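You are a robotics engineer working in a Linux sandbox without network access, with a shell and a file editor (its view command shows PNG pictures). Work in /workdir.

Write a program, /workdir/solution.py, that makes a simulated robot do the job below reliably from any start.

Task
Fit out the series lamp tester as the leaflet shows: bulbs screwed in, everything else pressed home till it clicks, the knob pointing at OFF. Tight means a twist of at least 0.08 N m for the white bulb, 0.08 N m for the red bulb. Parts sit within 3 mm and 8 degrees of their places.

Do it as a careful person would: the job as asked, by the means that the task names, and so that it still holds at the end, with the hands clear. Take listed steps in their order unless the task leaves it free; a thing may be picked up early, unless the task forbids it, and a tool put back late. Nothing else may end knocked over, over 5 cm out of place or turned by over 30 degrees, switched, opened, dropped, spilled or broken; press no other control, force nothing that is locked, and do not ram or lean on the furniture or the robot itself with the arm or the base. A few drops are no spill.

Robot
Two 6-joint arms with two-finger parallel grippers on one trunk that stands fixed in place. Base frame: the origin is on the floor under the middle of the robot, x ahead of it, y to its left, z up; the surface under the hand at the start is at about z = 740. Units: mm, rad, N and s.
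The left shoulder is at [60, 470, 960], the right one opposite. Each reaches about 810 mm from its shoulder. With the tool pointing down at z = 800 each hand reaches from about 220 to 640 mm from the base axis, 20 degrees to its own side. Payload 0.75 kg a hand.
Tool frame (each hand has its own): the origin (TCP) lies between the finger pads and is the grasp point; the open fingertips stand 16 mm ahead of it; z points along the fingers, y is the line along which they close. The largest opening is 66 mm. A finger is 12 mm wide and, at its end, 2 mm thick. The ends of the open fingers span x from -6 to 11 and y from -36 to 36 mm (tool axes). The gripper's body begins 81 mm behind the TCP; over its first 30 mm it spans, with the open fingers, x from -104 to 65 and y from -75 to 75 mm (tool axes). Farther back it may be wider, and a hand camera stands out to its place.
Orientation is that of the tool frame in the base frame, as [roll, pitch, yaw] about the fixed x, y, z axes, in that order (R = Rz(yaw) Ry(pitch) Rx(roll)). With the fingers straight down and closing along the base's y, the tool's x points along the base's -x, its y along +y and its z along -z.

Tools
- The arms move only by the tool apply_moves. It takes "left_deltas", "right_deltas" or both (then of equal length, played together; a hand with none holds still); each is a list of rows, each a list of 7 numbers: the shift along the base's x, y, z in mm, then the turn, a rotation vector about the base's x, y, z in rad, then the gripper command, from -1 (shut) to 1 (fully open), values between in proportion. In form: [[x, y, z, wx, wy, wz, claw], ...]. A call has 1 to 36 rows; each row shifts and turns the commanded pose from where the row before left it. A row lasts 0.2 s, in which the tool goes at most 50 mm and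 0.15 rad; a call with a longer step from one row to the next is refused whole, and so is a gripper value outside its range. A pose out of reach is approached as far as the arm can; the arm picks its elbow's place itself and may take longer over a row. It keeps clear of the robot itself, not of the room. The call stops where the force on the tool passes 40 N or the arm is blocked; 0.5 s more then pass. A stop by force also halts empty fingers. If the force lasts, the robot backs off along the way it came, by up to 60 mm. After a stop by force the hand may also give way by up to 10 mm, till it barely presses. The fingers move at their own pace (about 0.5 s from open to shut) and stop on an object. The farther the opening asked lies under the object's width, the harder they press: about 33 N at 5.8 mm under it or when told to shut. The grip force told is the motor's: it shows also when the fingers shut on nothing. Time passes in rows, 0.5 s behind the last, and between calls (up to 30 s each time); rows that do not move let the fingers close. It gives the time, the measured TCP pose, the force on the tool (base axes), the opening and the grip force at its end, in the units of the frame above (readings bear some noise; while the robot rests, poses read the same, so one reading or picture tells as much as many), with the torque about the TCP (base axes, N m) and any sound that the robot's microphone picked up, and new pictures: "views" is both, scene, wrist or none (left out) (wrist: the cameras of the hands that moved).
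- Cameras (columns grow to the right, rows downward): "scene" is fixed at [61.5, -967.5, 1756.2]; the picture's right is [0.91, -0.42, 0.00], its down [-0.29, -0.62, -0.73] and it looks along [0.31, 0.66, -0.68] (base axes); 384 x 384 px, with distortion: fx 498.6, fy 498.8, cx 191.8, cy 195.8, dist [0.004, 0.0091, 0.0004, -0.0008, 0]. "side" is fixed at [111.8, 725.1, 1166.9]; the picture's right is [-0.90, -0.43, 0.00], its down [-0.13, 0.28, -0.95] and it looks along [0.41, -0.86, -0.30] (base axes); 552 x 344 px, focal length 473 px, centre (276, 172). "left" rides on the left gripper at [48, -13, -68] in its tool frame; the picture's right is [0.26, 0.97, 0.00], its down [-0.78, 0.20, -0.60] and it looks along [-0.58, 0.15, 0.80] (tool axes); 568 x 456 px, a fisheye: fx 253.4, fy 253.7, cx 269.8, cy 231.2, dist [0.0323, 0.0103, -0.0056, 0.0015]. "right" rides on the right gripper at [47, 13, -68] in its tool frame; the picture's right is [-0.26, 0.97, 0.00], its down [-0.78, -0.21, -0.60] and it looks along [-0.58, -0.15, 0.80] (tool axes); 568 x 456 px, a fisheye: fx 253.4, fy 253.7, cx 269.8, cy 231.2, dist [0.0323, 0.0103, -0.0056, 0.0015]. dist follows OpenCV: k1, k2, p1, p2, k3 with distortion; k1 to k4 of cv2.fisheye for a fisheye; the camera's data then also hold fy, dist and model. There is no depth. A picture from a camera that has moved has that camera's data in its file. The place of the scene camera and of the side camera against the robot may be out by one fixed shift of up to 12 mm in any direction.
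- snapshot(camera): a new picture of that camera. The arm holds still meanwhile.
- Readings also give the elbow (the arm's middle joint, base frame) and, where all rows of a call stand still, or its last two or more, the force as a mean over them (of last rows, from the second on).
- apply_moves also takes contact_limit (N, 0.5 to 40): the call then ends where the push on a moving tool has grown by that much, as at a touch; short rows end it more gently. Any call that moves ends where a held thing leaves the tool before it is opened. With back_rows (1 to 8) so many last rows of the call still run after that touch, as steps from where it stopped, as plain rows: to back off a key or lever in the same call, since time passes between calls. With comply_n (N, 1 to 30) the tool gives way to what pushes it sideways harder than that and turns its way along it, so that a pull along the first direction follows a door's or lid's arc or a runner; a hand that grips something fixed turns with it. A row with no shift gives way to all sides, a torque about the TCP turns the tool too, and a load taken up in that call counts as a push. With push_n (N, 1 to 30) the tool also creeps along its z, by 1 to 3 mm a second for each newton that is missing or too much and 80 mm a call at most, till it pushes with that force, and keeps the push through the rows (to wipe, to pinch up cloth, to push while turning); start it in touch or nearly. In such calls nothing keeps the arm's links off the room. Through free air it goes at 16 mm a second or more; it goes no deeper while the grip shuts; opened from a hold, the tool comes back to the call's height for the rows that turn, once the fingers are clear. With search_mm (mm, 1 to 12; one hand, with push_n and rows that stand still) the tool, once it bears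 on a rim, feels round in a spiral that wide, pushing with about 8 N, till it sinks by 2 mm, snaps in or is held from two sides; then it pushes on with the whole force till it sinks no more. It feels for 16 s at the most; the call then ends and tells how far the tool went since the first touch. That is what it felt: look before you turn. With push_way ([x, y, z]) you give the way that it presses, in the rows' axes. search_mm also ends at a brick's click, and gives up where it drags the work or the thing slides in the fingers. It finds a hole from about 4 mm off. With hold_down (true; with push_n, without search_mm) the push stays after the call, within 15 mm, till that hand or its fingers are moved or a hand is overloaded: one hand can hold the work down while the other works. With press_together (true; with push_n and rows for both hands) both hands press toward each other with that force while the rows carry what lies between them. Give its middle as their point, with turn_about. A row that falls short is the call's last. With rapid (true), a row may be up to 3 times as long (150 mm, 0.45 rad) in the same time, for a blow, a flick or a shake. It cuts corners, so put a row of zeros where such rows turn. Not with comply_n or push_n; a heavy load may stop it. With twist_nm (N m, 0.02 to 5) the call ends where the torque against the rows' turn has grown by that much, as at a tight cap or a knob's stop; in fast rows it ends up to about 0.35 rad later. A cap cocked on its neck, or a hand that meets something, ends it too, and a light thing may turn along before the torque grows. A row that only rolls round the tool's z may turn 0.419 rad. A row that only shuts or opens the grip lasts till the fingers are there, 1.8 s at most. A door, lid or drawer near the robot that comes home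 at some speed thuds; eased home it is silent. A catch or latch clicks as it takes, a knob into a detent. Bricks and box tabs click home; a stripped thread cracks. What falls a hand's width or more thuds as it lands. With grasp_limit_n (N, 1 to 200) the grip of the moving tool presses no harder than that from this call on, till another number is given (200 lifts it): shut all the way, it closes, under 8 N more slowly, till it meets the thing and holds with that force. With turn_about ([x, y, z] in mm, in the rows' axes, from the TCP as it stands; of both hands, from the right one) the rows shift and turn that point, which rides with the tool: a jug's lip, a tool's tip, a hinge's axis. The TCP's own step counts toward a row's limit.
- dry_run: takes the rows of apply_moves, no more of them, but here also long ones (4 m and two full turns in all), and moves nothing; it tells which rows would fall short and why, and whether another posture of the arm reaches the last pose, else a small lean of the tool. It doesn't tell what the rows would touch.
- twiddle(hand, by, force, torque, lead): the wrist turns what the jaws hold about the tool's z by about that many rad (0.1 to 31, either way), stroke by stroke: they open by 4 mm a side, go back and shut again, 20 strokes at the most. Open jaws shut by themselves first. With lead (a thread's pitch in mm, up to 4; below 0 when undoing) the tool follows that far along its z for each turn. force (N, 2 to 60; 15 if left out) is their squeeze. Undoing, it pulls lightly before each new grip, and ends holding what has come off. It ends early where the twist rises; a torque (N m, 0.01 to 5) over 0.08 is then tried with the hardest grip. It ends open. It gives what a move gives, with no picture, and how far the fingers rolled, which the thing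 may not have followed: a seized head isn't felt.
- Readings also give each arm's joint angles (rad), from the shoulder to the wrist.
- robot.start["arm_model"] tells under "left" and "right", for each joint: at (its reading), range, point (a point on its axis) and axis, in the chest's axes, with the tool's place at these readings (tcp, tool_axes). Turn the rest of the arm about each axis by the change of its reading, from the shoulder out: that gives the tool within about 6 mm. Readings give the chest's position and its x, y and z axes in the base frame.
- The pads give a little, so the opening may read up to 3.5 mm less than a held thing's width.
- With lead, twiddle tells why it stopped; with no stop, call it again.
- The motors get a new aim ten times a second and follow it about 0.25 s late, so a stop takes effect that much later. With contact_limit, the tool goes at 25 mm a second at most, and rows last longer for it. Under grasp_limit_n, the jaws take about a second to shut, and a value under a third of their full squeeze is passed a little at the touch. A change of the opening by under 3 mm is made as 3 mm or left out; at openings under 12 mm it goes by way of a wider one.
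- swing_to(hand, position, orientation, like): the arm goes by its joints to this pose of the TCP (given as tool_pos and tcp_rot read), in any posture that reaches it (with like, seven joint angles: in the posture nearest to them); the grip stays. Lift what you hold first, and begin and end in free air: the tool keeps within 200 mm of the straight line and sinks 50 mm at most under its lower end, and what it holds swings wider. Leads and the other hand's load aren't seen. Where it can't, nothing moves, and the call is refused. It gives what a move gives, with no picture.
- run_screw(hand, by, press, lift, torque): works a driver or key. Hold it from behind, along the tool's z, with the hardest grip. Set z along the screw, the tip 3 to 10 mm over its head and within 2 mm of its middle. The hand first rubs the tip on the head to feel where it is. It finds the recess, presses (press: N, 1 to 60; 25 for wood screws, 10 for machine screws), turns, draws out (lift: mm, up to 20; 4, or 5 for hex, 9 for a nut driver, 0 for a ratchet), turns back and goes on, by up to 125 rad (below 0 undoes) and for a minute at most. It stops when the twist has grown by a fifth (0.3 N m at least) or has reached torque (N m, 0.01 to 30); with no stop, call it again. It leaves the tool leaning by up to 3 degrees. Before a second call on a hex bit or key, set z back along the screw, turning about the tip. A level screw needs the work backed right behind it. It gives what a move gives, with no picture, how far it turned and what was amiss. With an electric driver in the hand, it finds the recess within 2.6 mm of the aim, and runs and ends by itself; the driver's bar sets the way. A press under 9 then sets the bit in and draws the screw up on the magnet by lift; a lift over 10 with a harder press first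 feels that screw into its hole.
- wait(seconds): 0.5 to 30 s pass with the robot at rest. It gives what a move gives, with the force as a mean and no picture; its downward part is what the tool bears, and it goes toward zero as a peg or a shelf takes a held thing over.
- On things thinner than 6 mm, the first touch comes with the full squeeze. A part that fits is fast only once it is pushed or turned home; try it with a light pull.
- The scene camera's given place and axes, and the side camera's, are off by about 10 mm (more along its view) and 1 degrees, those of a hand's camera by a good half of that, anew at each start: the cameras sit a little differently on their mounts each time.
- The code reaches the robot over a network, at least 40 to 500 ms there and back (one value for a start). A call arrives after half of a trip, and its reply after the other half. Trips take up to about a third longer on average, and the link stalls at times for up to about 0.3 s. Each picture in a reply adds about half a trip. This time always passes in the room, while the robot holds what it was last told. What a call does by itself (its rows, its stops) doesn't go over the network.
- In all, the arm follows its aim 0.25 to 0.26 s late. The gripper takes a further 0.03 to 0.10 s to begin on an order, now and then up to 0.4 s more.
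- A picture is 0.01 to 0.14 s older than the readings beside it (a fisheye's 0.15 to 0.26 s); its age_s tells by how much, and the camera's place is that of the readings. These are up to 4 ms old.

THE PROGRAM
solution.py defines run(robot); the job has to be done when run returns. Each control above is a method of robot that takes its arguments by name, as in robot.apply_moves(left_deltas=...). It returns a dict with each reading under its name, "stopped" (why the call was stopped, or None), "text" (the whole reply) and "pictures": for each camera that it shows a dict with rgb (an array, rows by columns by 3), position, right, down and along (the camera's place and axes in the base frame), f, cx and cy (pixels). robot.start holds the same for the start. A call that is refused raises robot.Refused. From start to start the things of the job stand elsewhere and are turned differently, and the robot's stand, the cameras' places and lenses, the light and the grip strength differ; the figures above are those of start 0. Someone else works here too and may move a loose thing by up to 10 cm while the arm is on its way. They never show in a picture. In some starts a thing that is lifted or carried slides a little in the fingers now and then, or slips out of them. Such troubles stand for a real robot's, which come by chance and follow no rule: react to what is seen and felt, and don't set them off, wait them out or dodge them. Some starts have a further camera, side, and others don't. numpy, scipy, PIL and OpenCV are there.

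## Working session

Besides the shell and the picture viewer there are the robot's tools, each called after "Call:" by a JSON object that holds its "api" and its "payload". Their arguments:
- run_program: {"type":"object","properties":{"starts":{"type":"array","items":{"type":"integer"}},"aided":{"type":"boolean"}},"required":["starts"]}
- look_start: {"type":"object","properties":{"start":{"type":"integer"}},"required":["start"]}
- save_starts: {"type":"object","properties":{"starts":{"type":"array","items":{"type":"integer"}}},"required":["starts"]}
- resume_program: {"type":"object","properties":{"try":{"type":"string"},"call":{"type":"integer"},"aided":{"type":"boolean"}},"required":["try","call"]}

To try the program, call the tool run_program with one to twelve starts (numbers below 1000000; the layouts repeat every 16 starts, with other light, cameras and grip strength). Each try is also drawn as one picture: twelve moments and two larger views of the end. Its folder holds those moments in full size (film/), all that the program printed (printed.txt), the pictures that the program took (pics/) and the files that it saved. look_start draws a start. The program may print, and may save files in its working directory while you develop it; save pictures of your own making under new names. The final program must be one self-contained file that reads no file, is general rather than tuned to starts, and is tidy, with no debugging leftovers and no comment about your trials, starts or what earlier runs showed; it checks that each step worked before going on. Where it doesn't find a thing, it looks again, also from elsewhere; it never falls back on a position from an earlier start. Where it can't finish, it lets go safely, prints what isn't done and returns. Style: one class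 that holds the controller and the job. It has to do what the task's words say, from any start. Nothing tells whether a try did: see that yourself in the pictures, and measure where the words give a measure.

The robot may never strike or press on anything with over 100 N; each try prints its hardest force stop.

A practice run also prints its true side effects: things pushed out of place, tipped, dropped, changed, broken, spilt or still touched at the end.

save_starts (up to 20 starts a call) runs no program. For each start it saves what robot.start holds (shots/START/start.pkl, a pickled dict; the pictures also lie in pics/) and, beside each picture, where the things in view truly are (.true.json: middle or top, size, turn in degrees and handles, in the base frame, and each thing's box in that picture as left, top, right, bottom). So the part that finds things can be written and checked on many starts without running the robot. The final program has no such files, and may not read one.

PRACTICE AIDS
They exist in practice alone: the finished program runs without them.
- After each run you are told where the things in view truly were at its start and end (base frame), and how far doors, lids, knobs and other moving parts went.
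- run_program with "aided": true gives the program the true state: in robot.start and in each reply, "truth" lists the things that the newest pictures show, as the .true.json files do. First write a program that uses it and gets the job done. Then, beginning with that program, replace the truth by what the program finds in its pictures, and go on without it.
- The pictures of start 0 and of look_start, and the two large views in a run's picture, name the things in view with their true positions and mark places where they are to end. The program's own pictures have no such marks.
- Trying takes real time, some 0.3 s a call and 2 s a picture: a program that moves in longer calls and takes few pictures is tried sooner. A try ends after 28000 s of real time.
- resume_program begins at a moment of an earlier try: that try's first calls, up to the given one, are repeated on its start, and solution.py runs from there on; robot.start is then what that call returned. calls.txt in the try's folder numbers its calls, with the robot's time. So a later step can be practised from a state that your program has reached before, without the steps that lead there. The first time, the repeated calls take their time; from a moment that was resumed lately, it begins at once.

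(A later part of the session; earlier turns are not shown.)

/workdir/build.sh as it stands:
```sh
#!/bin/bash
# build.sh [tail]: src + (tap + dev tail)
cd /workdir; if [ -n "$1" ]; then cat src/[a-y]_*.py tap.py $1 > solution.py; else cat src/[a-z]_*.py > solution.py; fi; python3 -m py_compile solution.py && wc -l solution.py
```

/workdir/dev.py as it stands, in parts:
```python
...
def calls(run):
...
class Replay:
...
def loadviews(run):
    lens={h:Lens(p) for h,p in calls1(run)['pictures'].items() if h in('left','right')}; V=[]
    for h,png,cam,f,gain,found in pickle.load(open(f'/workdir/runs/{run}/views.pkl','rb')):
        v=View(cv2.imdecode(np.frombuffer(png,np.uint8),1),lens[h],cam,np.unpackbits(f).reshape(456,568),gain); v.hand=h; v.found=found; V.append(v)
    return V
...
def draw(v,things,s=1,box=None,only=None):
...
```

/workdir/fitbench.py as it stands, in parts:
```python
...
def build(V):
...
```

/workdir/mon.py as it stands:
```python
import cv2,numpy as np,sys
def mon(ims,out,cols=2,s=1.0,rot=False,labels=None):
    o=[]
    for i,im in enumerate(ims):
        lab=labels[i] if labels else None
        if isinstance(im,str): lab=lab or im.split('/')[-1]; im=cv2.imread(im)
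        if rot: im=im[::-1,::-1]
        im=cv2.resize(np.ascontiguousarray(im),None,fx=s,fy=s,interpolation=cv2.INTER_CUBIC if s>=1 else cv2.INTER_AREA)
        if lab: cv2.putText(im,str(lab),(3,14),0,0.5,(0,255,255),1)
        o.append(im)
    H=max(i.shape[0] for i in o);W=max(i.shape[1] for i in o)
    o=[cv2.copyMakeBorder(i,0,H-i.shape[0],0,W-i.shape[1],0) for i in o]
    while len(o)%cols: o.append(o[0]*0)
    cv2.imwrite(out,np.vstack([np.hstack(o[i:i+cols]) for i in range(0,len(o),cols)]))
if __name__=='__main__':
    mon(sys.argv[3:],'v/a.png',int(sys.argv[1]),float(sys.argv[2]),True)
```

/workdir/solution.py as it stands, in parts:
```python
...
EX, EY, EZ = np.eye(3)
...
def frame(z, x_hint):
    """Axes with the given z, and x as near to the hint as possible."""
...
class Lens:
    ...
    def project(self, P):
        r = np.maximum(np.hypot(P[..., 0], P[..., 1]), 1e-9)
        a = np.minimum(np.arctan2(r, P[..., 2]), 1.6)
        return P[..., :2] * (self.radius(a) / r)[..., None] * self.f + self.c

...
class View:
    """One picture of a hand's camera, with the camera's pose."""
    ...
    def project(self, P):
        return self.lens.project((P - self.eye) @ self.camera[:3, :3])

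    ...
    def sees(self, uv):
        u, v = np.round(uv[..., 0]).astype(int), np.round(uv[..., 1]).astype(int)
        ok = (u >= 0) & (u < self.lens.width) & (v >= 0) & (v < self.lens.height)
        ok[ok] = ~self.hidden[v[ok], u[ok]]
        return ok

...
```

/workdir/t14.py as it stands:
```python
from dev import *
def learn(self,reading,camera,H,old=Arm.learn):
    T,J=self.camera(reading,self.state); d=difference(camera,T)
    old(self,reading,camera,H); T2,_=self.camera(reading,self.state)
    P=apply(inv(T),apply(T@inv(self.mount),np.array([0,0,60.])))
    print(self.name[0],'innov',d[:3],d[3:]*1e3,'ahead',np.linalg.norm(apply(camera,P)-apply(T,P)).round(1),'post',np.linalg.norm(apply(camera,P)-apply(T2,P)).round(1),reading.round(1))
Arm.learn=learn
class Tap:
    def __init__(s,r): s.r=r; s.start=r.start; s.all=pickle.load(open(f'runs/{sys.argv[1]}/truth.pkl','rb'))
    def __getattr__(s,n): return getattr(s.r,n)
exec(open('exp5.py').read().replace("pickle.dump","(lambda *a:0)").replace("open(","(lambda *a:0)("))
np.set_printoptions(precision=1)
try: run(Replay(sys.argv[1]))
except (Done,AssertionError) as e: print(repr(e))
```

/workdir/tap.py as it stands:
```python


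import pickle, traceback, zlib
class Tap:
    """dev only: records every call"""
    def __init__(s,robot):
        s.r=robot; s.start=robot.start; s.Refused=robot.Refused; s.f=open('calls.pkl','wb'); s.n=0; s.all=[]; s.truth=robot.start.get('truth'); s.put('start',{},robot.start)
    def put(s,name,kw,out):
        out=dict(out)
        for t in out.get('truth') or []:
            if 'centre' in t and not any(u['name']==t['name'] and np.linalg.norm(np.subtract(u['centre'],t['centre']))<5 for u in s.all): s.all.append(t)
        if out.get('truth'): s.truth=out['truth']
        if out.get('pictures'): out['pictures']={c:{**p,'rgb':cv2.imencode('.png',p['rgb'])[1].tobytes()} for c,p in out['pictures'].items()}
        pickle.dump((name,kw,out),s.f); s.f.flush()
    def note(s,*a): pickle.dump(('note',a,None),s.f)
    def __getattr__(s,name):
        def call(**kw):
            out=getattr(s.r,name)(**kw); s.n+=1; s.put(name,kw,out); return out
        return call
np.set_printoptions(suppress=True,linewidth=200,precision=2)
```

Call:
{"api": "run_program", "payload": {"starts": [1,2,3,4,5,6,7,8,9,10,11,12], "aided": true}}

```text
start 1: the program ran to its end; ended at 223 s after 114 calls; force stops 0; side effects: none; picture: runs/010_start1/film.png
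truly, at the start (base frame, mm): white bulb middle [721.0, 347.0, 760.0], turned -145.0 degrees; red bulb middle [729.0, 464.0, 760.0], turned 144.0 degrees; china fuse carrier middle [588.0, -275.0, 760.0], turned -105.0 degrees; china fuse carrier middle [575.0, -181.0, 760.0], turned 70.0 degrees; yellow test capacitor middle [362.0, 228.0, 752.0], turned 73.0 degrees; blue test capacitor middle [328.0, 353.0, 755.0], turned -57.0 degrees; green test capacitor middle [509.0, 438.0, 766.0], turned 57.0 degrees; black shorting link middle [469.0, -187.0, 755.0], turned -25.0 degrees; black shorting link middle [517.0, -240.0, 755.0], turned -160.0 degrees; black shorting link middle [653.0, -157.0, 746.0], turned 16.0 degrees; regulator knob middle [422.0, -264.0, 758.0], turned -64.0 degrees; orange neon lens middle [420.0, -220.0, 757.0], turned -90.0 degrees; series lamp tester middle [510.0, 85.0, 782.0], turned -90.0 degrees; tester job board middle [510.0, 85.0, 753.0], turned -90.0 degrees; blue work t-shirt middle [477.0, -412.0, 784.0], its own corners (two of the hem, then the upper outer ends) [[383.0, -420.0, 743.0], [487.0, -394.0, 742.0], [396.0, -537.0, 752.0], [409.0, -353.0, 741.0]], the middle of its top edge [586.0, -444.0, 744.0], 12% lying open
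truly, at the end (base frame, mm): white bulb middle [721.0, 347.0, 760.0], turned -145.0 degrees; red bulb middle [729.0, 464.0, 760.0], turned 144.0 degrees; china fuse carrier middle [588.0, -275.0, 760.0], turned -105.0 degrees; china fuse carrier middle [575.0, -181.0, 760.0], turned 70.0 degrees; yellow test capacitor middle [362.0, 228.0, 752.0], turned 73.0 degrees; blue test capacitor middle [328.0, 353.0, 755.0], turned -57.0 degrees; green test capacitor middle [509.0, 438.0, 766.0], turned 57.0 degrees; black shorting link middle [469.0, -187.0, 755.0], turned -25.0 degrees; black shorting link middle [517.0, -240.0, 755.0], turned -160.0 degrees; black shorting link middle [653.0, -157.0, 746.0], turned 16.0 degrees; regulator knob middle [422.0, -264.0, 758.0], turned -64.0 degrees; orange neon lens middle [420.0, -220.0, 757.0], turned -90.0 degrees; blue work t-shirt middle [477.0, -412.0, 784.0], its own corners (two of the hem, then the upper outer ends) [[383.0, -420.0, 743.0], [487.0, -394.0, 742.0], [396.0, -537.0, 752.0], [409.0, -353.0, 741.0]], the middle of its top edge [586.0, -444.0, 744.0], 12% lying open; series lamp tester middle [510.0, 85.0, 782.0], turned -90.0 degrees; tester job board middle [510.0, 85.0, 753.0], turned -90.0 degrees
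left [0.26 0.35] [512.84  93.25 742.92]
right [0.34 0.41] [517.02  71.27 748.11]

start 2: the program did not end by itself; ended at 124 s after 64 calls; force stops 0; side effects: none; picture: runs/010_start2/film.png
truly, at the start (base frame, mm): white bulb middle [681.0, 154.0, 759.0], turned -28.0 degrees; red bulb middle [613.0, 267.0, 768.0], turned -144.0 degrees; china fuse carrier middle [651.0, -351.0, 757.0], turned 0.0 degrees; china fuse carrier middle [542.0, -368.0, 763.0], turned -175.0 degrees; yellow test capacitor middle [328.0, 87.0, 752.0], turned 55.0 degrees; blue test capacitor middle [507.0, 160.0, 764.0], turned -59.0 degrees; green test capacitor middle [290.0, 262.0, 758.0], turned 6.0 degrees; black shorting link middle [606.0, -429.0, 754.0], turned 1.0 degrees; black shorting link middle [358.0, -419.0, 746.0], turned 105.0 degrees; black shorting link middle [370.0, -354.0, 751.0], turned 46.0 degrees; regulator knob middle [440.0, -438.0, 754.0], turned -90.0 degrees; orange neon lens middle [526.0, -455.0, 748.0], turned -150.0 degrees; series lamp tester middle [510.0, -65.0, 782.0], turned -90.0 degrees; tester job board middle [510.0, -65.0, 753.0], turned -90.0 degrees
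truly, at the end (base frame, mm): white bulb middle [681.0, 154.0, 759.0], turned -28.0 degrees; red bulb middle [613.0, 267.0, 768.0], turned -144.0 degrees; china fuse carrier middle [651.0, -351.0, 757.0], turned 0.0 degrees; china fuse carrier middle [542.0, -368.0, 763.0], turned -175.0 degrees; yellow test capacitor middle [328.0, 87.0, 752.0], turned 55.0 degrees; blue test capacitor middle [507.0, 160.0, 764.0], turned -59.0 degrees; green test capacitor middle [290.0, 262.0, 758.0], turned 6.0 degrees; black shorting link middle [606.0, -429.0, 754.0], turned 1.0 degrees; black shorting link middle [358.0, -419.0, 746.0], turned 105.0 degrees; black shorting link middle [370.0, -354.0, 751.0], turned 46.0 degrees; regulator knob middle [440.0, -438.0, 754.0], turned -90.0 degrees; orange neon lens middle [526.0, -455.0, 748.0], turned -150.0 degrees; series lamp tester middle [510.0, -65.0, 782.0], turned -90.0 degrees; tester job board middle [510.0, -65.0, 753.0], turned -90.0 degrees; tester leaflet middle [790.0, -65.0, 873.0], turned -90.0 degrees
left [0.29 0.41] [512.44 -59.17 741.86]

start 3: the program ran to its end; ended at 185 s after 112 calls; force stops 0; side effects: none; picture: runs/010_start3/film.png
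truly, at the start (base frame, mm): white bulb middle [585.0, 310.0, 786.0], turned -90.0 degrees; red bulb middle [676.0, 488.0, 760.0], turned -93.0 degrees; china fuse carrier middle [664.0, -146.0, 757.0], turned 18.0 degrees; china fuse carrier middle [516.0, -213.0, 760.0], turned 127.0 degrees; yellow test capacitor middle [324.0, 317.0, 752.0], turned -119.0 degrees; blue test capacitor middle [319.0, 233.0, 755.0], turned -86.0 degrees; green test capacitor middle [535.0, 416.0, 767.0], turned 28.0 degrees; black shorting link middle [581.0, -246.0, 755.0], turned 87.0 degrees; black shorting link middle [651.0, -207.0, 751.0], turned 11.0 degrees; black shorting link middle [387.0, -171.0, 755.0], turned -2.0 degrees; regulator knob middle [407.0, -287.0, 754.0], turned 97.0 degrees; orange neon lens middle [518.0, -312.0, 750.0], turned 116.0 degrees; dark running coil middle [465.0, -720.0, 774.0], turned 0.0 degrees; dark running coil middle [465.0, -620.0, 774.0], turned 0.0 degrees; bright starting coil middle [465.0, -770.0, 774.0], turned 0.0 degrees; bright starting coil middle [535.0, -720.0, 774.0], turned 0.0 degrees
truly, at the end (base frame, mm): white bulb middle [585.0, 310.0, 786.0], turned -90.0 degrees; red bulb middle [676.0, 488.0, 760.0], turned -93.0 degrees; china fuse carrier middle [664.0, -146.0, 757.0], turned 18.0 degrees; china fuse carrier middle [516.0, -213.0, 760.0], turned 127.0 degrees; yellow test capacitor middle [324.0, 317.0, 752.0], turned -119.0 degrees; blue test capacitor middle [319.0, 233.0, 755.0], turned -86.0 degrees; green test capacitor middle [535.0, 416.0, 767.0], turned 28.0 degrees; black shorting link middle [581.0, -246.0, 755.0], turned 87.0 degrees; black shorting link middle [651.0, -207.0, 751.0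], turned 11.0 degrees; black shorting link middle [387.0, -171.0, 755.0], turned -2.0 degrees; regulator knob middle [407.0, -287.0, 754.0], turned 97.0 degrees; orange neon lens middle [518.0, -312.0, 750.0], turned 116.0 degrees; blue work t-shirt middle [477.0, -412.0, 784.0], its own corners (two of the hem, then the upper outer ends) [[384.0, -420.0, 743.0], [487.0, -394.0, 742.0], [396.0, -537.0, 752.0], [409.0, -353.0, 741.0]], the middle of its top edge [586.0, -443.0, 744.0], 12% lying open; series lamp tester middle [510.0, 85.0, 782.0], turned -90.0 degrees; tester job board middle [510.0, 85.0, 753.0], turned -90.0 degrees; dark running coil middle [465.0, -620.0, 774.0], turned 0.0 degrees
left [0.26 0.4 ] [513.89  90.96 743.34]
right [0.32 0.43] [511.9   85.3  743.56]

start 4: the program ran to its end; ended at 195 s after 112 calls; force stops 0; side effects: none; picture: runs/010_start4/film.png
truly, at the start (base frame, mm): white bulb middle [595.0, 302.0, 768.0], turned 135.0 degrees; red bulb middle [590.0, 369.0, 768.0], turned 165.0 degrees; china fuse carrier middle [680.0, -227.0, 760.0], turned 4.0 degrees; china fuse carrier middle [711.0, -288.0, 752.0], turned 16.0 degrees; yellow test capacitor middle [366.0, 241.0, 753.0], turned 18.0 degrees; blue test capacitor middle [492.0, 298.0, 764.0], turned -100.0 degrees; green test capacitor middle [417.0, 385.0, 762.0], turned 130.0 degrees; black shorting link middle [641.0, -272.0, 768.0], turned 65.0 degrees; black shorting link middle [488.0, -344.0, 751.0], turned -98.0 degrees; black shorting link middle [433.0, -268.0, 755.0], turned 141.0 degrees; regulator knob middle [547.0, -315.0, 758.0], turned -109.0 degrees; orange neon lens middle [475.0, -296.0, 757.0], turned -102.0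 degrees; series lamp tester middle [560.0, 35.0, 782.0], turned -90.0 degrees; tester job board middle [560.0, 35.0, 753.0], turned -90.0 degrees
truly, at the end (base frame, mm): white bulb middle [595.0, 302.0, 768.0], turned 135.0 degrees; red bulb middle [590.0, 369.0, 768.0], turned 165.0 degrees; china fuse carrier middle [680.0, -227.0, 760.0], turned 4.0 degrees; china fuse carrier middle [711.0, -288.0, 752.0], turned 16.0 degrees; yellow test capacitor middle [366.0, 241.0, 753.0], turned 18.0 degrees; blue test capacitor middle [492.0, 298.0, 764.0], turned -100.0 degrees; green test capacitor middle [417.0, 385.0, 762.0], turned 130.0 degrees; black shorting link middle [641.0, -272.0, 768.0], turned 65.0 degrees; black shorting link middle [488.0, -344.0, 751.0], turned -98.0 degrees; black shorting link middle [433.0, -268.0, 755.0], turned 141.0 degrees; regulator knob middle [547.0, -315.0, 758.0], turned -109.0 degrees; orange neon lens middle [475.0, -296.0, 757.0], turned -102.0 degrees; blue work t-shirt middle [527.0, -462.0, 784.0], its own corners (two of the hem, then the upper outer ends) [[434.0, -470.0, 743.0], [537.0, -444.0, 742.0], [446.0, -587.0, 752.0], [459.0, -403.0, 741.0]], the middle of its top edge [636.0, -493.0, 744.0], 12% lying open; series lamp tester middle [560.0, 35.0, 782.0], turned -90.0 degrees; tester job board middle [560.0, 35.0, 753.0], turned -90.0 degrees; dark running coil middle [515.0, -670.0, 774.0], turned 0.0 degrees
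left [0.3 0.4] [563.97  37.04 751.83]
right [0.3  0.38] [559.87  36.67 745.03]

start 5: the program did not end by itself; ended at 68 s after 34 calls; force stops 0; side effects: none; picture: runs/010_start5/film.png
truly, at the start (base frame, mm): white bulb middle [585.0, 160.0, 786.0], turned -90.0 degrees; red bulb middle [546.0, 232.0, 769.0], turned 93.0 degrees; china fuse carrier middle [602.0, -425.0, 760.0], turned -110.0 degrees; china fuse carrier middle [395.0, -399.0, 760.0], turned -170.0 degrees; yellow test capacitor middle [344.0, 167.0, 752.0], turned 47.0 degrees; blue test capacitor middle [272.0, 294.0, 755.0], turned -178.0 degrees; green test capacitor middle [344.0, 105.0, 757.0], turned -35.0 degrees; black shorting link middle [561.0, -325.0, 755.0], turned -106.0 degrees; black shorting link middle [377.0, -338.0, 753.0], turned -10.0 degrees; black shorting link middle [472.0, -347.0, 755.0], turned 0.0 degrees; regulator knob middle [450.0, -436.0, 754.0], turned 148.0 degrees; orange neon lens middle [446.0, -379.0, 757.0], turned 147.0 degrees; series lamp tester middle [510.0, -65.0, 782.0], turned -90.0 degrees; tester job board middle [510.0, -65.0, 753.0], turned -90.0 degrees; blue work t-shirt middle [477.0, -562.0, 784.0], its own corners (two of the hem, then the upper outer ends) [[383.0, -570.0, 743.0], [487.0, -544.0, 742.0], [396.0, -687.0, 752.0], [409.0, -503.0, 741.0]], the middle of its top edge [586.0, -594.0, 744.0], 12% lying open
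truly, at the end (base frame, mm): white bulb middle [585.0, 160.0, 786.0], turned -90.0 degrees; red bulb middle [546.0, 232.0, 769.0], turned 93.0 degrees; china fuse carrier middle [602.0, -425.0, 760.0], turned -110.0 degrees; china fuse carrier middle [395.0, -399.0, 760.0], turned -170.0 degrees; yellow test capacitor middle [344.0, 167.0, 752.0], turned 47.0 degrees; blue test capacitor middle [272.0, 294.0, 755.0], turned -178.0 degrees; green test capacitor middle [344.0, 105.0, 757.0], turned -35.0 degrees; black shorting link middle [561.0, -325.0, 755.0], turned -106.0 degrees; black shorting link middle [377.0, -338.0, 753.0], turned -10.0 degrees; black shorting link middle [472.0, -347.0, 755.0], turned 0.0 degrees; regulator knob middle [450.0, -436.0, 754.0], turned 148.0 degrees; orange neon lens middle [446.0, -379.0, 757.0], turned 147.0 degrees; yellow duster middle [572.0, 456.0, 764.0], its own corners [[624.0, 423.0, 741.0], [656.0, 523.0, 747.0], [565.0, 536.0, 770.0], [499.0, 311.0, 749.0]], 21% lying open; tester leaflet middle [769.0, 60.0, 873.0], turned -88.0 degrees; blue work t-shirt middle [477.0, -562.0, 784.0], its own corners (two of the hem, then the upper outer ends) [[383.0, -570.0, 743.0], [487.0, -544.0, 742.0], [396.0, -687.0, 752.0], [409.0, -503.0, 741.0]], the middle of its top edge [586.0, -594.0, 744.0], 12% lying open; series lamp tester middle [510.0, -65.0, 782.0], turned -90.0 degrees

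start 6: the program did not end by itself; ended at 67 s after 35 calls; force stops 0; side effects: none; picture: runs/010_start6/film.png
truly, at the start (base frame, mm): white bulb middle [631.0, 248.0, 769.0], turned -173.0 degrees; red bulb middle [688.0, 332.0, 765.0], turned 14.0 degrees; china fuse carrier middle [705.0, -246.0, 752.0], turned 12.0 degrees; china fuse carrier middle [596.0, -351.0, 760.0], turned -124.0 degrees; yellow test capacitor middle [361.0, 129.0, 752.0], turned 46.0 degrees; blue test capacitor middle [384.0, 223.0, 755.0], turned -147.0 degrees; green test capacitor middle [426.0, 374.0, 757.0], turned -15.0 degrees; black shorting link middle [528.0, -274.0, 755.0], turned -124.0 degrees; black shorting link middle [715.0, -341.0, 746.0], turned -104.0 degrees; black shorting link middle [460.0, -367.0, 755.0], turned 113.0 degrees; regulator knob middle [571.0, -279.0, 758.0], turned 86.0 degrees; orange neon lens middle [460.0, -287.0, 757.0], turned 6.0 degrees; series lamp tester middle [560.0, -15.0, 782.0], turned -90.0 degrees; tester job board middle [560.0, -15.0, 753.0], turned -90.0 degrees
truly, at the end (base frame, mm): white bulb middle [631.0, 248.0, 769.0], turned -173.0 degrees; red bulb middle [688.0, 332.0, 765.0], turned 14.0 degrees; china fuse carrier middle [705.0, -246.0, 752.0], turned 12.0 degrees; china fuse carrier middle [596.0, -351.0, 760.0], turned -124.0 degrees; yellow test capacitor middle [361.0, 129.0, 752.0], turned 46.0 degrees; blue test capacitor middle [384.0, 223.0, 755.0], turned -147.0 degrees; green test capacitor middle [426.0, 374.0, 757.0], turned -15.0 degrees; black shorting link middle [528.0, -274.0, 755.0], turned -124.0 degrees; black shorting link middle [715.0, -341.0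, 746.0], turned -104.0 degrees; black shorting link middle [460.0, -367.0, 755.0], turned 113.0 degrees; regulator knob middle [571.0, -279.0, 758.0], turned 86.0 degrees; orange neon lens middle [460.0, -287.0, 757.0], turned 6.0 degrees; series lamp tester middle [560.0, -15.0, 782.0], turned -90.0 degrees; tester job board middle [560.0, -15.0, 753.0], turned -90.0 degrees; yellow duster middle [622.0, 506.0, 764.0], its own corners [[674.0, 473.0, 741.0], [706.0, 573.0, 747.0], [615.0, 586.0, 770.0], [549.0, 361.0, 749.0]], 21% lying open; tester leaflet middle [807.0, 14.0, 873.0], turned -88.0 degrees

start 7: the program did not end by itself; ended at 171 s after 84 calls; force stops 0; side effects: none; picture: runs/010_start7/film.png
truly, at the start (base frame, mm): white bulb middle [635.0, 210.0, 786.0], turned -90.0 degrees; red bulb middle [601.0, 313.0, 769.0], turned -100.0 degrees; china fuse carrier middle [617.0, -362.0, 760.0], turned -119.0 degrees; china fuse carrier middle [671.0, -271.0, 760.0], turned 6.0 degrees; yellow test capacitor middle [487.0, 420.0, 753.0], turned 42.0 degrees; blue test capacitor middle [406.0, 137.0, 755.0], turned -165.0 degrees; green test capacitor middle [541.0, 203.0, 766.0], turned -129.0 degrees; black shorting link middle [527.0, -280.0, 755.0], turned 121.0 degrees; black shorting link middle [426.0, -312.0, 750.0], turned -87.0 degrees; black shorting link middle [443.0, -365.0, 755.0], turned 9.0 degrees; regulator knob middle [501.0, -318.0, 758.0], turned -172.0 degrees; orange neon lens middle [696.0, -360.0, 748.0], turned -43.0 degrees; series lamp tester middle [560.0, -15.0, 782.0], turned -90.0 degrees; tester job board middle [560.0, -15.0, 753.0], turned -90.0 degrees; blue work t-shirt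 middle [527.0, -512.0, 784.0], its own corners (two of the hem, then the upper outer ends) [[433.0, -520.0, 743.0], [537.0, -494.0, 742.0], [446.0, -637.0, 752.0], [459.0, -453.0, 741.0]], the middle of its top edge [636.0, -544.0, 744.0], 12% lying open
truly, at the end (base frame, mm): white bulb middle [635.0, 210.0, 786.0], turned -90.0 degrees; red bulb middle [601.0, 313.0, 769.0], turned -100.0 degrees; china fuse carrier middle [617.0, -362.0, 760.0], turned -119.0 degrees; china fuse carrier middle [671.0, -271.0, 760.0], turned 6.0 degrees; yellow test capacitor middle [487.0, 420.0, 753.0], turned 42.0 degrees; blue test capacitor middle [406.0, 137.0, 755.0], turned -165.0 degrees; green test capacitor middle [541.0, 203.0, 766.0], turned -129.0 degrees; black shorting link middle [527.0, -280.0, 755.0], turned 121.0 degrees; black shorting link middle [426.0, -312.0, 750.0], turned -87.0 degrees; black shorting link middle [443.0, -365.0, 755.0], turned 9.0 degrees; regulator knob middle [501.0, -318.0, 758.0], turned -172.0 degrees; orange neon lens middle [696.0, -360.0, 748.0], turned -43.0 degrees; blue work t-shirt middle [527.0, -512.0, 784.0], its own corners (two of the hem, then the upper outer ends) [[433.0, -520.0, 743.0], [537.0, -494.0, 742.0], [446.0, -637.0, 752.0], [459.0, -453.0, 741.0]], the middle of its top edge [636.0, -544.0, 744.0], 12% lying open; series lamp tester middle [560.0, -15.0, 782.0], turned -90.0 degrees; tester job board middle [560.0, -15.0, 753.0], turned -90.0 degrees; tester leaflet middle [814.0, -3.0, 873.0], turned -86.0 degrees
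left [0.26 0.37] [556.12 -14.21 744.69]

start 8: the program ran to its end; ended at 210 s after 112 calls; force stops 0; side effects: none; picture: runs/010_start8/film.png
truly, at the start (base frame, mm): white bulb middle [609.0, 260.0, 769.0], turned -27.0 degrees; red bulb middle [699.0, 239.0, 762.0], turned -65.0 degrees; china fuse carrier middle [573.0, -261.0, 760.0], turned 162.0 degrees; china fuse carrier middle [493.0, -286.0, 760.0], turned -102.0 degrees; yellow test capacitor middle [445.0, 232.0, 761.0], turned 68.0 degrees; blue test capacitor middle [387.0, 202.0, 755.0], turned -178.0 degrees; green test capacitor middle [383.0, 128.0, 757.0], turned 108.0 degrees; black shorting link middle [512.0, -361.0, 755.0], turned 0.0 degrees; black shorting link middle [711.0, -321.0, 746.0], turned -84.0 degrees; black shorting link middle [681.0, -380.0, 755.0], turned 22.0 degrees; regulator knob middle [425.0, -339.0, 755.0], turned -71.0 degrees; orange neon lens middle [436.0, -268.0, 757.0], turned 91.0 degrees; series lamp tester middle [560.0, -15.0, 782.0], turned -90.0 degrees; tester job board middle [560.0, -15.0, 753.0], turned -90.0 degrees; blue work t-shirt middle [527.0, -512.0, 784.0], its own corners (two of the hem, then the upper outer ends) [[433.0, -520.0, 743.0], [537.0, -494.0, 742.0], [446.0, -637.0, 752.0], [459.0, -453.0, 741.0]], the middle of its top edge [636.0, -544.0, 744.0], 12% lying open
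truly, at the end (base frame, mm): white bulb middle [609.0, 260.0, 769.0], turned -27.0 degrees; red bulb middle [699.0, 239.0, 762.0], turned -65.0 degrees; china fuse carrier middle [573.0, -261.0, 760.0], turned 162.0 degrees; china fuse carrier middle [493.0, -286.0, 760.0], turned -102.0 degrees; yellow test capacitor middle [445.0, 232.0, 761.0], turned 68.0 degrees; blue test capacitor middle [387.0, 202.0, 755.0], turned -178.0 degrees; green test capacitor middle [383.0, 128.0, 757.0], turned 108.0 degrees; black shorting link middle [512.0, -361.0, 755.0], turned 0.0 degrees; black shorting link middle [711.0, -321.0, 746.0], turned -84.0 degrees; black shorting link middle [681.0, -380.0, 755.0], turned 22.0 degrees; regulator knob middle [425.0, -339.0, 755.0], turned -71.0 degrees; orange neon lens middle [436.0, -268.0, 757.0], turned 91.0 degrees; blue work t-shirt middle [527.0, -512.0, 784.0], its own corners (two of the hem, then the upper outer ends) [[433.0, -520.0, 743.0], [537.0, -494.0, 742.0], [446.0, -637.0, 752.0], [459.0, -453.0, 741.0]], the middle of its top edge [636.0, -544.0, 744.0], 12% lying open; series lamp tester middle [560.0, -15.0, 782.0], turned -90.0 degrees; tester job board middle [560.0, -15.0, 753.0], turned -90.0 degrees; tester leaflet middle [818.0, -46.0, 873.0], turned -86.0 degrees
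left [0.29 0.39] [564.46  -6.58 745.58]
right [0.34 0.41] [558.42 -13.3  746.77]

start 9: the program ran to its end; ended at 241 s after 114 calls; force stops 0; side effects: none; picture: runs/010_start9/film.png
truly, at the start (base frame, mm): white bulb middle [723.0, 283.0, 760.0], turned 70.0 degrees; red bulb middle [635.0, 290.0, 786.0], turned -90.0 degrees; china fuse carrier middle [598.0, -279.0, 760.0], turned -88.0 degrees; china fuse carrier middle [683.0, -308.0, 760.0], turned -1.0 degrees; yellow test capacitor middle [357.0, 329.0, 753.0], turned 20.0 degrees; blue test capacitor middle [291.0, 206.0, 755.0], turned 23.0 degrees; green test capacitor middle [341.0, 59.0, 758.0], turned 36.0 degrees; black shorting link middle [431.0, -261.0, 755.0], turned 109.0 degrees; black shorting link middle [490.0, -309.0, 755.0], turned 38.0 degrees; black shorting link middle [466.0, -392.0, 751.0], turned 107.0 degrees; regulator knob middle [527.0, -366.0, 758.0], turned -59.0 degrees; orange neon lens middle [625.0, -362.0, 757.0], turned 64.0 degrees; blue work t-shirt middle [527.0, -512.0, 784.0], its own corners (two of the hem, then the upper outer ends) [[433.0, -520.0, 743.0], [537.0, -494.0, 742.0], [446.0, -637.0, 752.0], [459.0, -453.0, 741.0]], the middle of its top edge [636.0, -544.0, 744.0], 12% lying open; series lamp tester middle [560.0, -15.0, 782.0], turned -90.0 degrees; tester job board middle [560.0, -15.0, 753.0], turned -90.0 degrees
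truly, at the end (base frame, mm): white bulb middle [723.0, 283.0, 760.0], turned 70.0 degrees; red bulb middle [635.0, 290.0, 786.0], turned -90.0 degrees; china fuse carrier middle [598.0, -279.0, 760.0], turned -88.0 degrees; china fuse carrier middle [683.0, -308.0, 760.0], turned -1.0 degrees; yellow test capacitor middle [357.0, 329.0, 753.0], turned 20.0 degrees; blue test capacitor middle [291.0, 206.0, 755.0], turned 23.0 degrees; green test capacitor middle [341.0, 59.0, 758.0], turned 36.0 degrees; black shorting link middle [431.0, -261.0, 755.0], turned 109.0 degrees; black shorting link middle [490.0, -309.0, 755.0], turned 38.0 degrees; black shorting link middle [466.0, -392.0, 751.0], turned 107.0 degrees; regulator knob middle [527.0, -366.0, 758.0], turned -59.0 degrees; orange neon lens middle [625.0, -362.0, 757.0], turned 64.0 degrees; blue work t-shirt middle [527.0, -512.0, 784.0], its own corners (two of the hem, then the upper outer ends) [[433.0, -520.0, 743.0], [537.0, -494.0, 742.0], [446.0, -637.0, 752.0], [459.0, -453.0, 741.0]], the middle of its top edge [636.0, -544.0, 744.0], 12% lying open; series lamp tester middle [560.0, -15.0, 782.0], turned -90.0 degrees; tester job board middle [560.0, -15.0, 753.0], turned -90.0 degrees; tester leaflet middle [812.0, -46.0, 873.0], turned -89.0 degrees
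left [0.27 0.35] [564.01 -16.44 737.42]
right [0.16 0.19] [558.81 -15.13 735.47]

start 10: the program did not end by itself; ended at 106 s after 64 calls; force stops 0; side effects: none; picture: runs/010_start10/film.png
truly, at the start (base frame, mm): white bulb middle [690.0, 140.0, 760.0], turned 120.0 degrees; red bulb middle [585.0, 240.0, 786.0], turned -90.0 degrees; china fuse carrier middle [461.0, -428.0, 760.0], turned -90.0 degrees; china fuse carrier middle [578.0, -434.0, 758.0], turned -90.0 degrees; yellow test capacitor middle [468.0, 174.0, 761.0], turned 24.0 degrees; blue test capacitor middle [359.0, 127.0, 755.0], turned 71.0 degrees; green test capacitor middle [337.0, 241.0, 757.0], turned -54.0 degrees; black shorting link middle [362.0, -337.0, 746.0], turned 162.0 degrees; black shorting link middle [514.0, -291.0, 770.0], turned 98.0 degrees; black shorting link middle [410.0, -290.0, 770.0], turned -90.0 degrees; regulator knob middle [485.0, -370.0, 758.0], turned -90.0 degrees; orange neon lens middle [540.0, -346.0, 757.0], turned -142.0 degrees; series lamp tester middle [510.0, -65.0, 782.0], turned -90.0 degrees; tester job board middle [510.0, -65.0, 753.0], turned -90.0 degrees
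truly, at the end (base frame, mm): white bulb middle [690.0, 140.0, 760.0], turned 120.0 degrees; red bulb middle [585.0, 240.0, 786.0], turned -90.0 degrees; china fuse carrier middle [461.0, -428.0, 760.0], turned -90.0 degrees; china fuse carrier middle [578.0, -434.0, 758.0], turned -90.0 degrees; yellow test capacitor middle [468.0, 174.0, 761.0], turned 24.0 degrees; blue test capacitor middle [359.0, 127.0, 755.0], turned 71.0 degrees; green test capacitor middle [337.0, 241.0, 757.0], turned -54.0 degrees; black shorting link middle [362.0, -337.0, 746.0], turned 162.0 degrees; black shorting link middle [514.0, -291.0, 770.0], turned 98.0 degrees; black shorting link middle [410.0, -290.0, 770.0], turned -90.0 degrees; regulator knob middle [485.0, -370.0, 758.0], turned -90.0 degrees; orange neon lens middle [540.0, -346.0, 757.0], turned -142.0 degrees; series lamp tester middle [510.0, -65.0, 782.0], turned -90.0 degrees; tester job board middle [510.0, -65.0, 753.0], turned -90.0 degrees; tester leaflet middle [766.0, -96.0, 873.0], turned -88.0 degrees
left [0.3  0.38] [507.7  -66.07 739.55]

start 11: the program did not end by itself; ended at 119 s after 64 calls; force stops 0; side effects: none; picture: runs/010_start11/film.png
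truly, at the start (base frame, mm): white bulb middle [574.0, 332.0, 768.0], turned 177.0 degrees; red bulb middle [749.0, 302.0, 760.0], turned 106.0 degrees; china fuse carrier middle [630.0, -140.0, 768.0], turned -90.0 degrees; china fuse carrier middle [473.0, -165.0, 774.0], turned 115.0 degrees; yellow test capacitor middle [368.0, 448.0, 753.0], turned -36.0 degrees; blue test capacitor middle [486.0, 330.0, 764.0], turned -107.0 degrees; green test capacitor middle [324.0, 482.0, 758.0], turned -10.0 degrees; black shorting link middle [453.0, -257.0, 755.0], turned 7.0 degrees; black shorting link middle [655.0, -246.0, 755.0], turned 87.0 degrees; black shorting link middle [445.0, -182.0, 755.0], turned 24.0 degrees; regulator knob middle [583.0, -248.0, 758.0], turned -40.0 degrees; orange neon lens middle [638.0, -286.0, 748.0], turned 165.0 degrees; series lamp tester middle [560.0, 85.0, 782.0], turned -90.0 degrees; tester job board middle [560.0, 85.0, 753.0], turned -90.0 degrees
truly, at the end (base frame, mm): white bulb middle [574.0, 332.0, 768.0], turned 177.0 degrees; red bulb middle [749.0, 302.0, 760.0], turned 106.0 degrees; china fuse carrier middle [630.0, -140.0, 768.0], turned -90.0 degrees; china fuse carrier middle [473.0, -165.0, 774.0], turned 115.0 degrees; yellow test capacitor middle [368.0, 448.0, 753.0], turned -36.0 degrees; blue test capacitor middle [486.0, 330.0, 764.0], turned -107.0 degrees; green test capacitor middle [324.0, 482.0, 758.0], turned -10.0 degrees; black shorting link middle [453.0, -257.0, 755.0], turned 7.0 degrees; black shorting link middle [655.0, -246.0, 755.0], turned 87.0 degrees; black shorting link middle [445.0, -182.0, 755.0], turned 24.0 degrees; regulator knob middle [583.0, -248.0, 758.0],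 turned -40.0 degrees; orange neon lens middle [638.0, -286.0, 748.0], turned 165.0 degrees; series lamp tester middle [560.0, 85.0, 782.0], turned -90.0 degrees; tester job board middle [560.0, 85.0, 753.0], turned -90.0 degrees; blue work t-shirt middle [527.0, -412.0, 784.0], its own corners (two of the hem, then the upper outer ends) [[433.0, -420.0, 743.0], [537.0, -394.0, 742.0], [446.0, -537.0, 752.0], [459.0, -353.0, 741.0]], the middle of its top edge [636.0, -444.0, 744.0], 12% lying open; tester leaflet middle [840.0, 12.0, 873.0], turned -89.0 degrees
left [0.24 0.38] [573.22  86.46 745.88]

start 12: the program did not end by itself; ended at 16 s after 10 calls; force stops 0; side effects: none; picture: runs/010_start12/film.png
truly, at the start (base frame, mm): white bulb middle [585.0, 360.0, 786.0], turned -90.0 degrees; red bulb middle [521.0, 452.0, 769.0], turned -165.0 degrees; china fuse carrier middle [418.0, -236.0, 757.0], turned -90.0 degrees; china fuse carrier middle [579.0, -208.0, 760.0], turned -57.0 degrees; yellow test capacitor middle [360.0, 507.0, 752.0], turned -146.0 degrees; blue test capacitor middle [351.0, 422.0, 755.0], turned -176.0 degrees; green test capacitor middle [277.0, 402.0, 758.0], turned 146.0 degrees; black shorting link middle [524.0, -120.0, 755.0], turned 51.0 degrees; black shorting link middle [635.0, -232.0, 749.0], turned 18.0 degrees; black shorting link middle [389.0, -127.0, 755.0], turned 45.0 degrees; regulator knob middle [485.0, -170.0, 758.0], turned -90.0 degrees; orange neon lens middle [630.0, -178.0, 757.0], turned 110.0 degrees; series lamp tester middle [510.0, 135.0, 782.0], turned -90.0 degrees; tester job board middle [510.0, 135.0, 753.0], turned -90.0 degrees; blue work t-shirt middle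 [477.0, -362.0, 784.0], its own corners (two of the hem, then the upper outer ends) [[383.0, -370.0, 743.0], [487.0, -344.0, 742.0], [396.0, -487.0, 752.0], [409.0, -303.0, 741.0]], the middle of its top edge [586.0, -394.0, 744.0], 12% lying open
truly, at the end (base frame, mm): white bulb middle [585.0, 360.0, 786.0], turned -90.0 degrees; red bulb middle [521.0, 452.0, 769.0], turned -165.0 degrees; china fuse carrier middle [418.0, -236.0, 757.0], turned -90.0 degrees; china fuse carrier middle [579.0, -208.0, 760.0], turned -57.0 degrees; yellow test capacitor middle [360.0, 507.0, 752.0], turned -146.0 degrees; blue test capacitor middle [351.0, 422.0, 755.0], turned -176.0 degrees; green test capacitor middle [277.0, 402.0, 758.0], turned 146.0 degrees; black shorting link middle [524.0, -120.0, 755.0], turned 51.0 degrees; black shorting link middle [635.0, -232.0, 749.0], turned 18.0 degrees; black shorting link middle [389.0, -127.0, 755.0], turned 45.0 degrees; regulator knob middle [485.0, -170.0, 758.0], turned -90.0 degrees; orange neon lens middle [630.0, -178.0, 757.0], turned 110.0 degrees; series lamp tester middle [510.0, 135.0, 782.0], turned -90.0 degrees; tester job board middle [510.0, 135.0, 753.0], turned -90.0 degrees; tester leaflet middle [786.0, 54.0, 873.0], turned -92.0 degrees; blue work t-shirt middle [477.0, -362.0, 784.0], its own corners (two of the hem, then the upper outer ends) [[383.0, -370.0, 743.0], [487.0, -344.0, 742.0], [396.0, -487.0, 752.0], [409.0, -303.0, 741.0]], the middle of its top edge [586.0, -394.0, 744.0], 12% lying open
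```

```bash
cd /workdir; cat runs/010_start12/printed.txt | tail -3; cat /sys/fs/cgroup/memory.max /sys/fs/cgroup/memory.peak /sys/fs/cgroup/memory.events 2>/dev/null; free -m | head -2; df -h /workdir | tail -1; du -sh runs; ls -la --time-style=full-iso runs/010_start*/calls.pkl | awk '{print $5,$7,$9}'; cat >> t14.py <<'EOF'
import resource; print('peak MB',resource.getrusage(0).ru_maxrss/1e3,'cpu',time.process_time())
EOF
python3 t14.py 009_start0 | tail -1; python3 -c "
import numpy,cv2,resource;from scipy import ndimage;from scipy.spatial.transform import Rotation;print(resource.getrusage(0).ru_maxrss/1e3)"
```

```text
               total        used        free      shared  buff/cache   available
Mem:            3984         347        3452          13         405        3637
/dev/vda        252G  2.3G   79G   3% /
882M	runs
21115337 17:53:56.747176247 runs/010_start1/calls.pkl
13368638 17:52:59.099173816 runs/010_start10/calls.pkl
13191241 17:53:25.159174915 runs/010_start11/calls.pkl
2682950 17:52:35.067172802 runs/010_start12/calls.pkl
11234216 17:53:24.083174870 runs/010_start2/calls.pkl
21040263 17:54:29.455177627 runs/010_start3/calls.pkl
22577036 17:54:28.747177597 runs/010_start4/calls.pkl
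7536316 17:52:53.615173584 runs/010_start5/calls.pkl
7971943 17:53:12.967174401 runs/010_start6/calls.pkl
16692213 17:53:25.167174915 runs/010_start7/calls.pkl
20497787 17:53:54.787176165 runs/010_start8/calls.pkl
22991217 17:54:23.295177367 runs/010_start9/calls.pkl
peak MB 1493.26 cpu 20.176274671
80.064
```

```bash
cd /workdir
cat > t16.py <<'EOF'
from dev import *
RUNS=['009_start0']+['010_start%d'%i for i in(1,3,4,8,9)]
def truth(run):
    tr=pickle.load(open(f'runs/{run}/truth.pkl','rb')); c=np.array([t for t in tr if t['name']=='series lamp tester'][0]['centre']); c[2]=740
    return [(t['name'],np.array(t['centre'])-c,t) for t in tr]
def crop(v,c,r,n=200):
    d=c-v.eye; D=np.linalg.norm(d); R=frame(d,np.cross(d,EZ)); a=np.linspace(-r,r,n); X,Y=np.meshgrid(a,a)
    uv=v.project(c+X[...,None]*R[:,0]+Y[...,None]*R[:,1]).astype(np.float32)
    im=cv2.remap(v.raw.astype(np.float32)*np.float32(v.gain),uv,None,cv2.INTER_CUBIC)
    return (255*(np.clip(im,0,255)/255)**0.7).astype(np.uint8)[...,::-1]
if __name__=='__main__':
    ims={k:[] for k in sys.argv[1:]}
    for run in RUNS:
        b=View.balance; View.balance=lambda s,g:setattr(s,'gain',g); V=loadviews(run)
        for n,c,t in truth(run):
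            for k in ims:
                if k in n:
                    vs=sorted([v for v in V if v.sees(v.project(c[None]))[0]],key=lambda v:np.linalg.norm(v.eye-c))[:2 if len(ims[k])<16 else 0]
                    ims[k]+=[crop(v,c,max(t['size'])*0.7) for v in vs]
    mon(sum([x[:16] for x in ims.values()],[]),'v/a.png',8,1)
EOF
python3 t16.py link fuse knob lens
```

```text
(no output)
```

View /workdir/v/a.png

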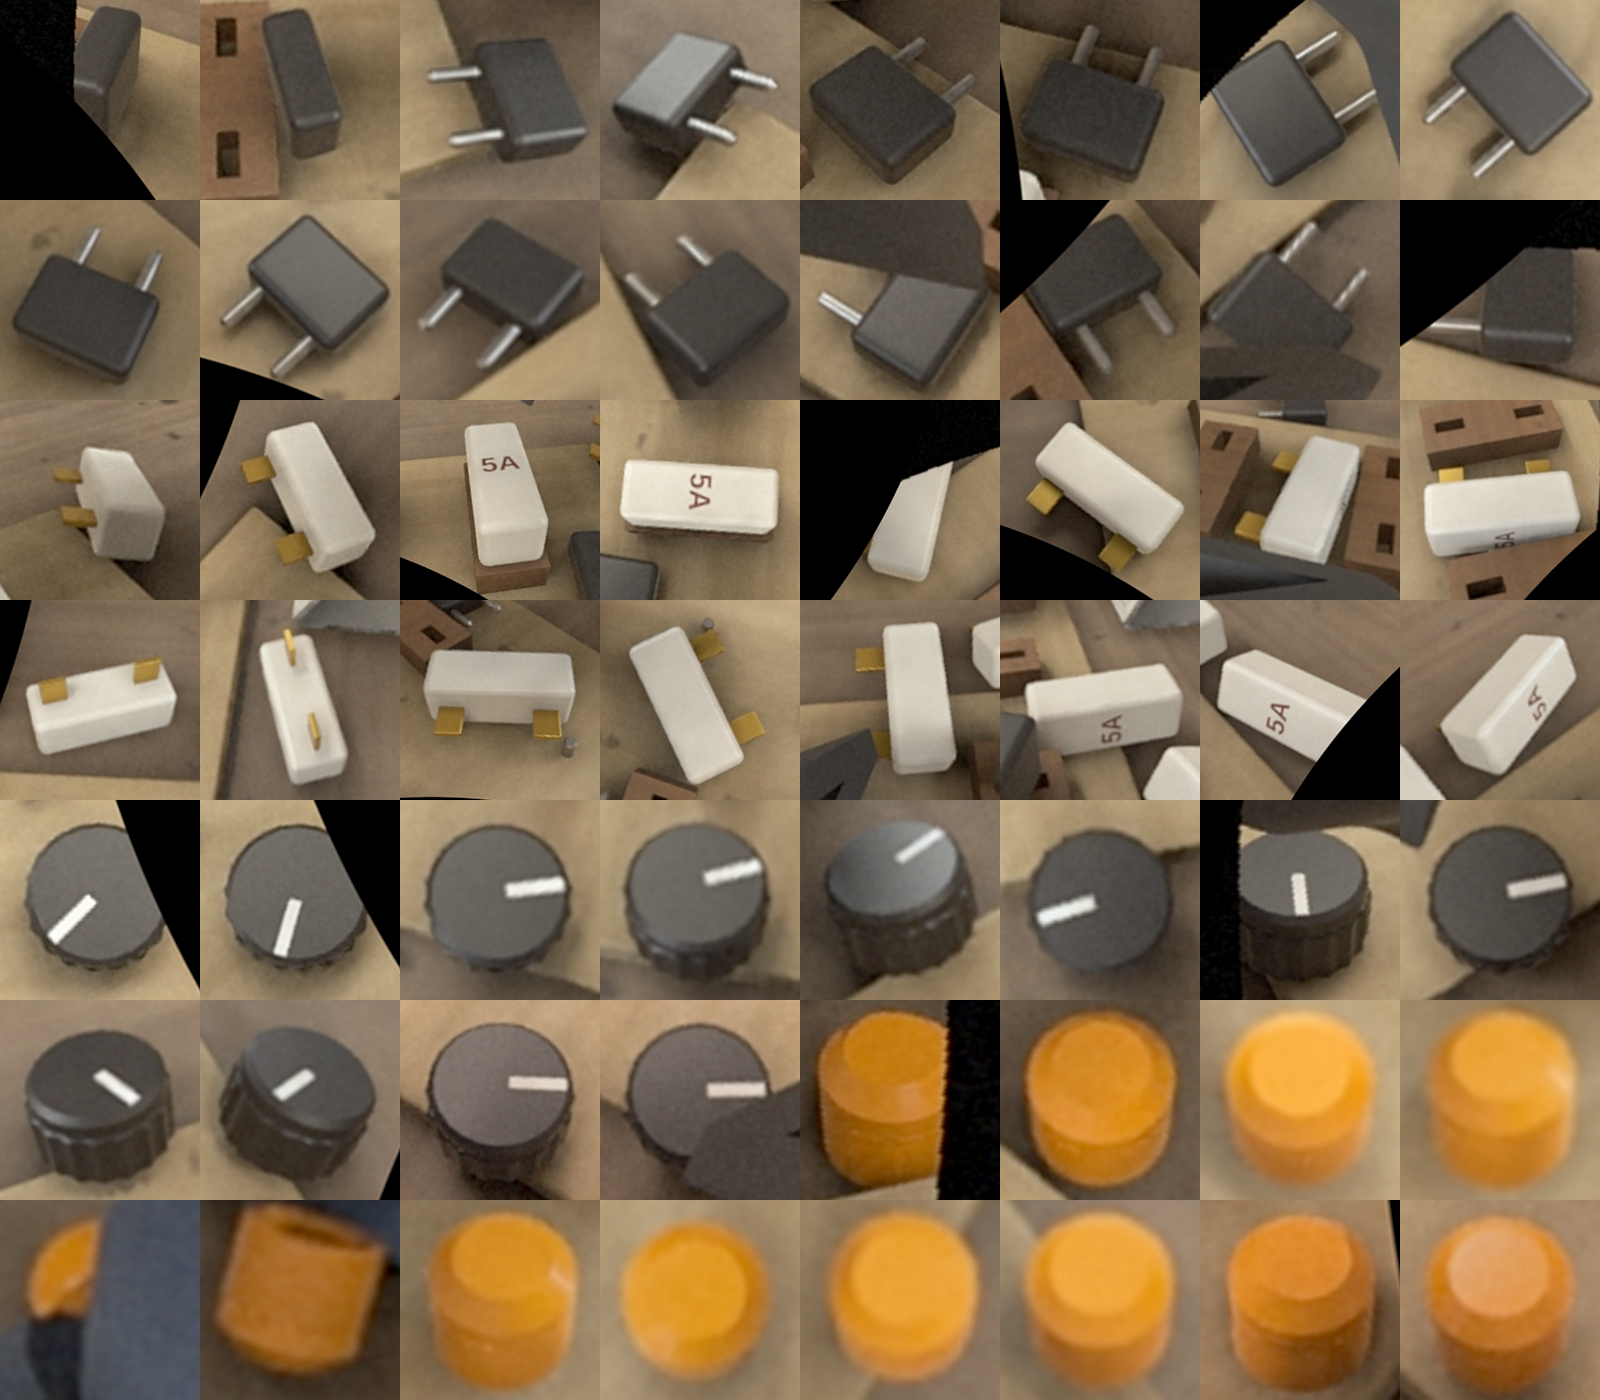

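```bash
cd /workdir && python3 t16.py capacitor bulb
```

```text
(no output)
```

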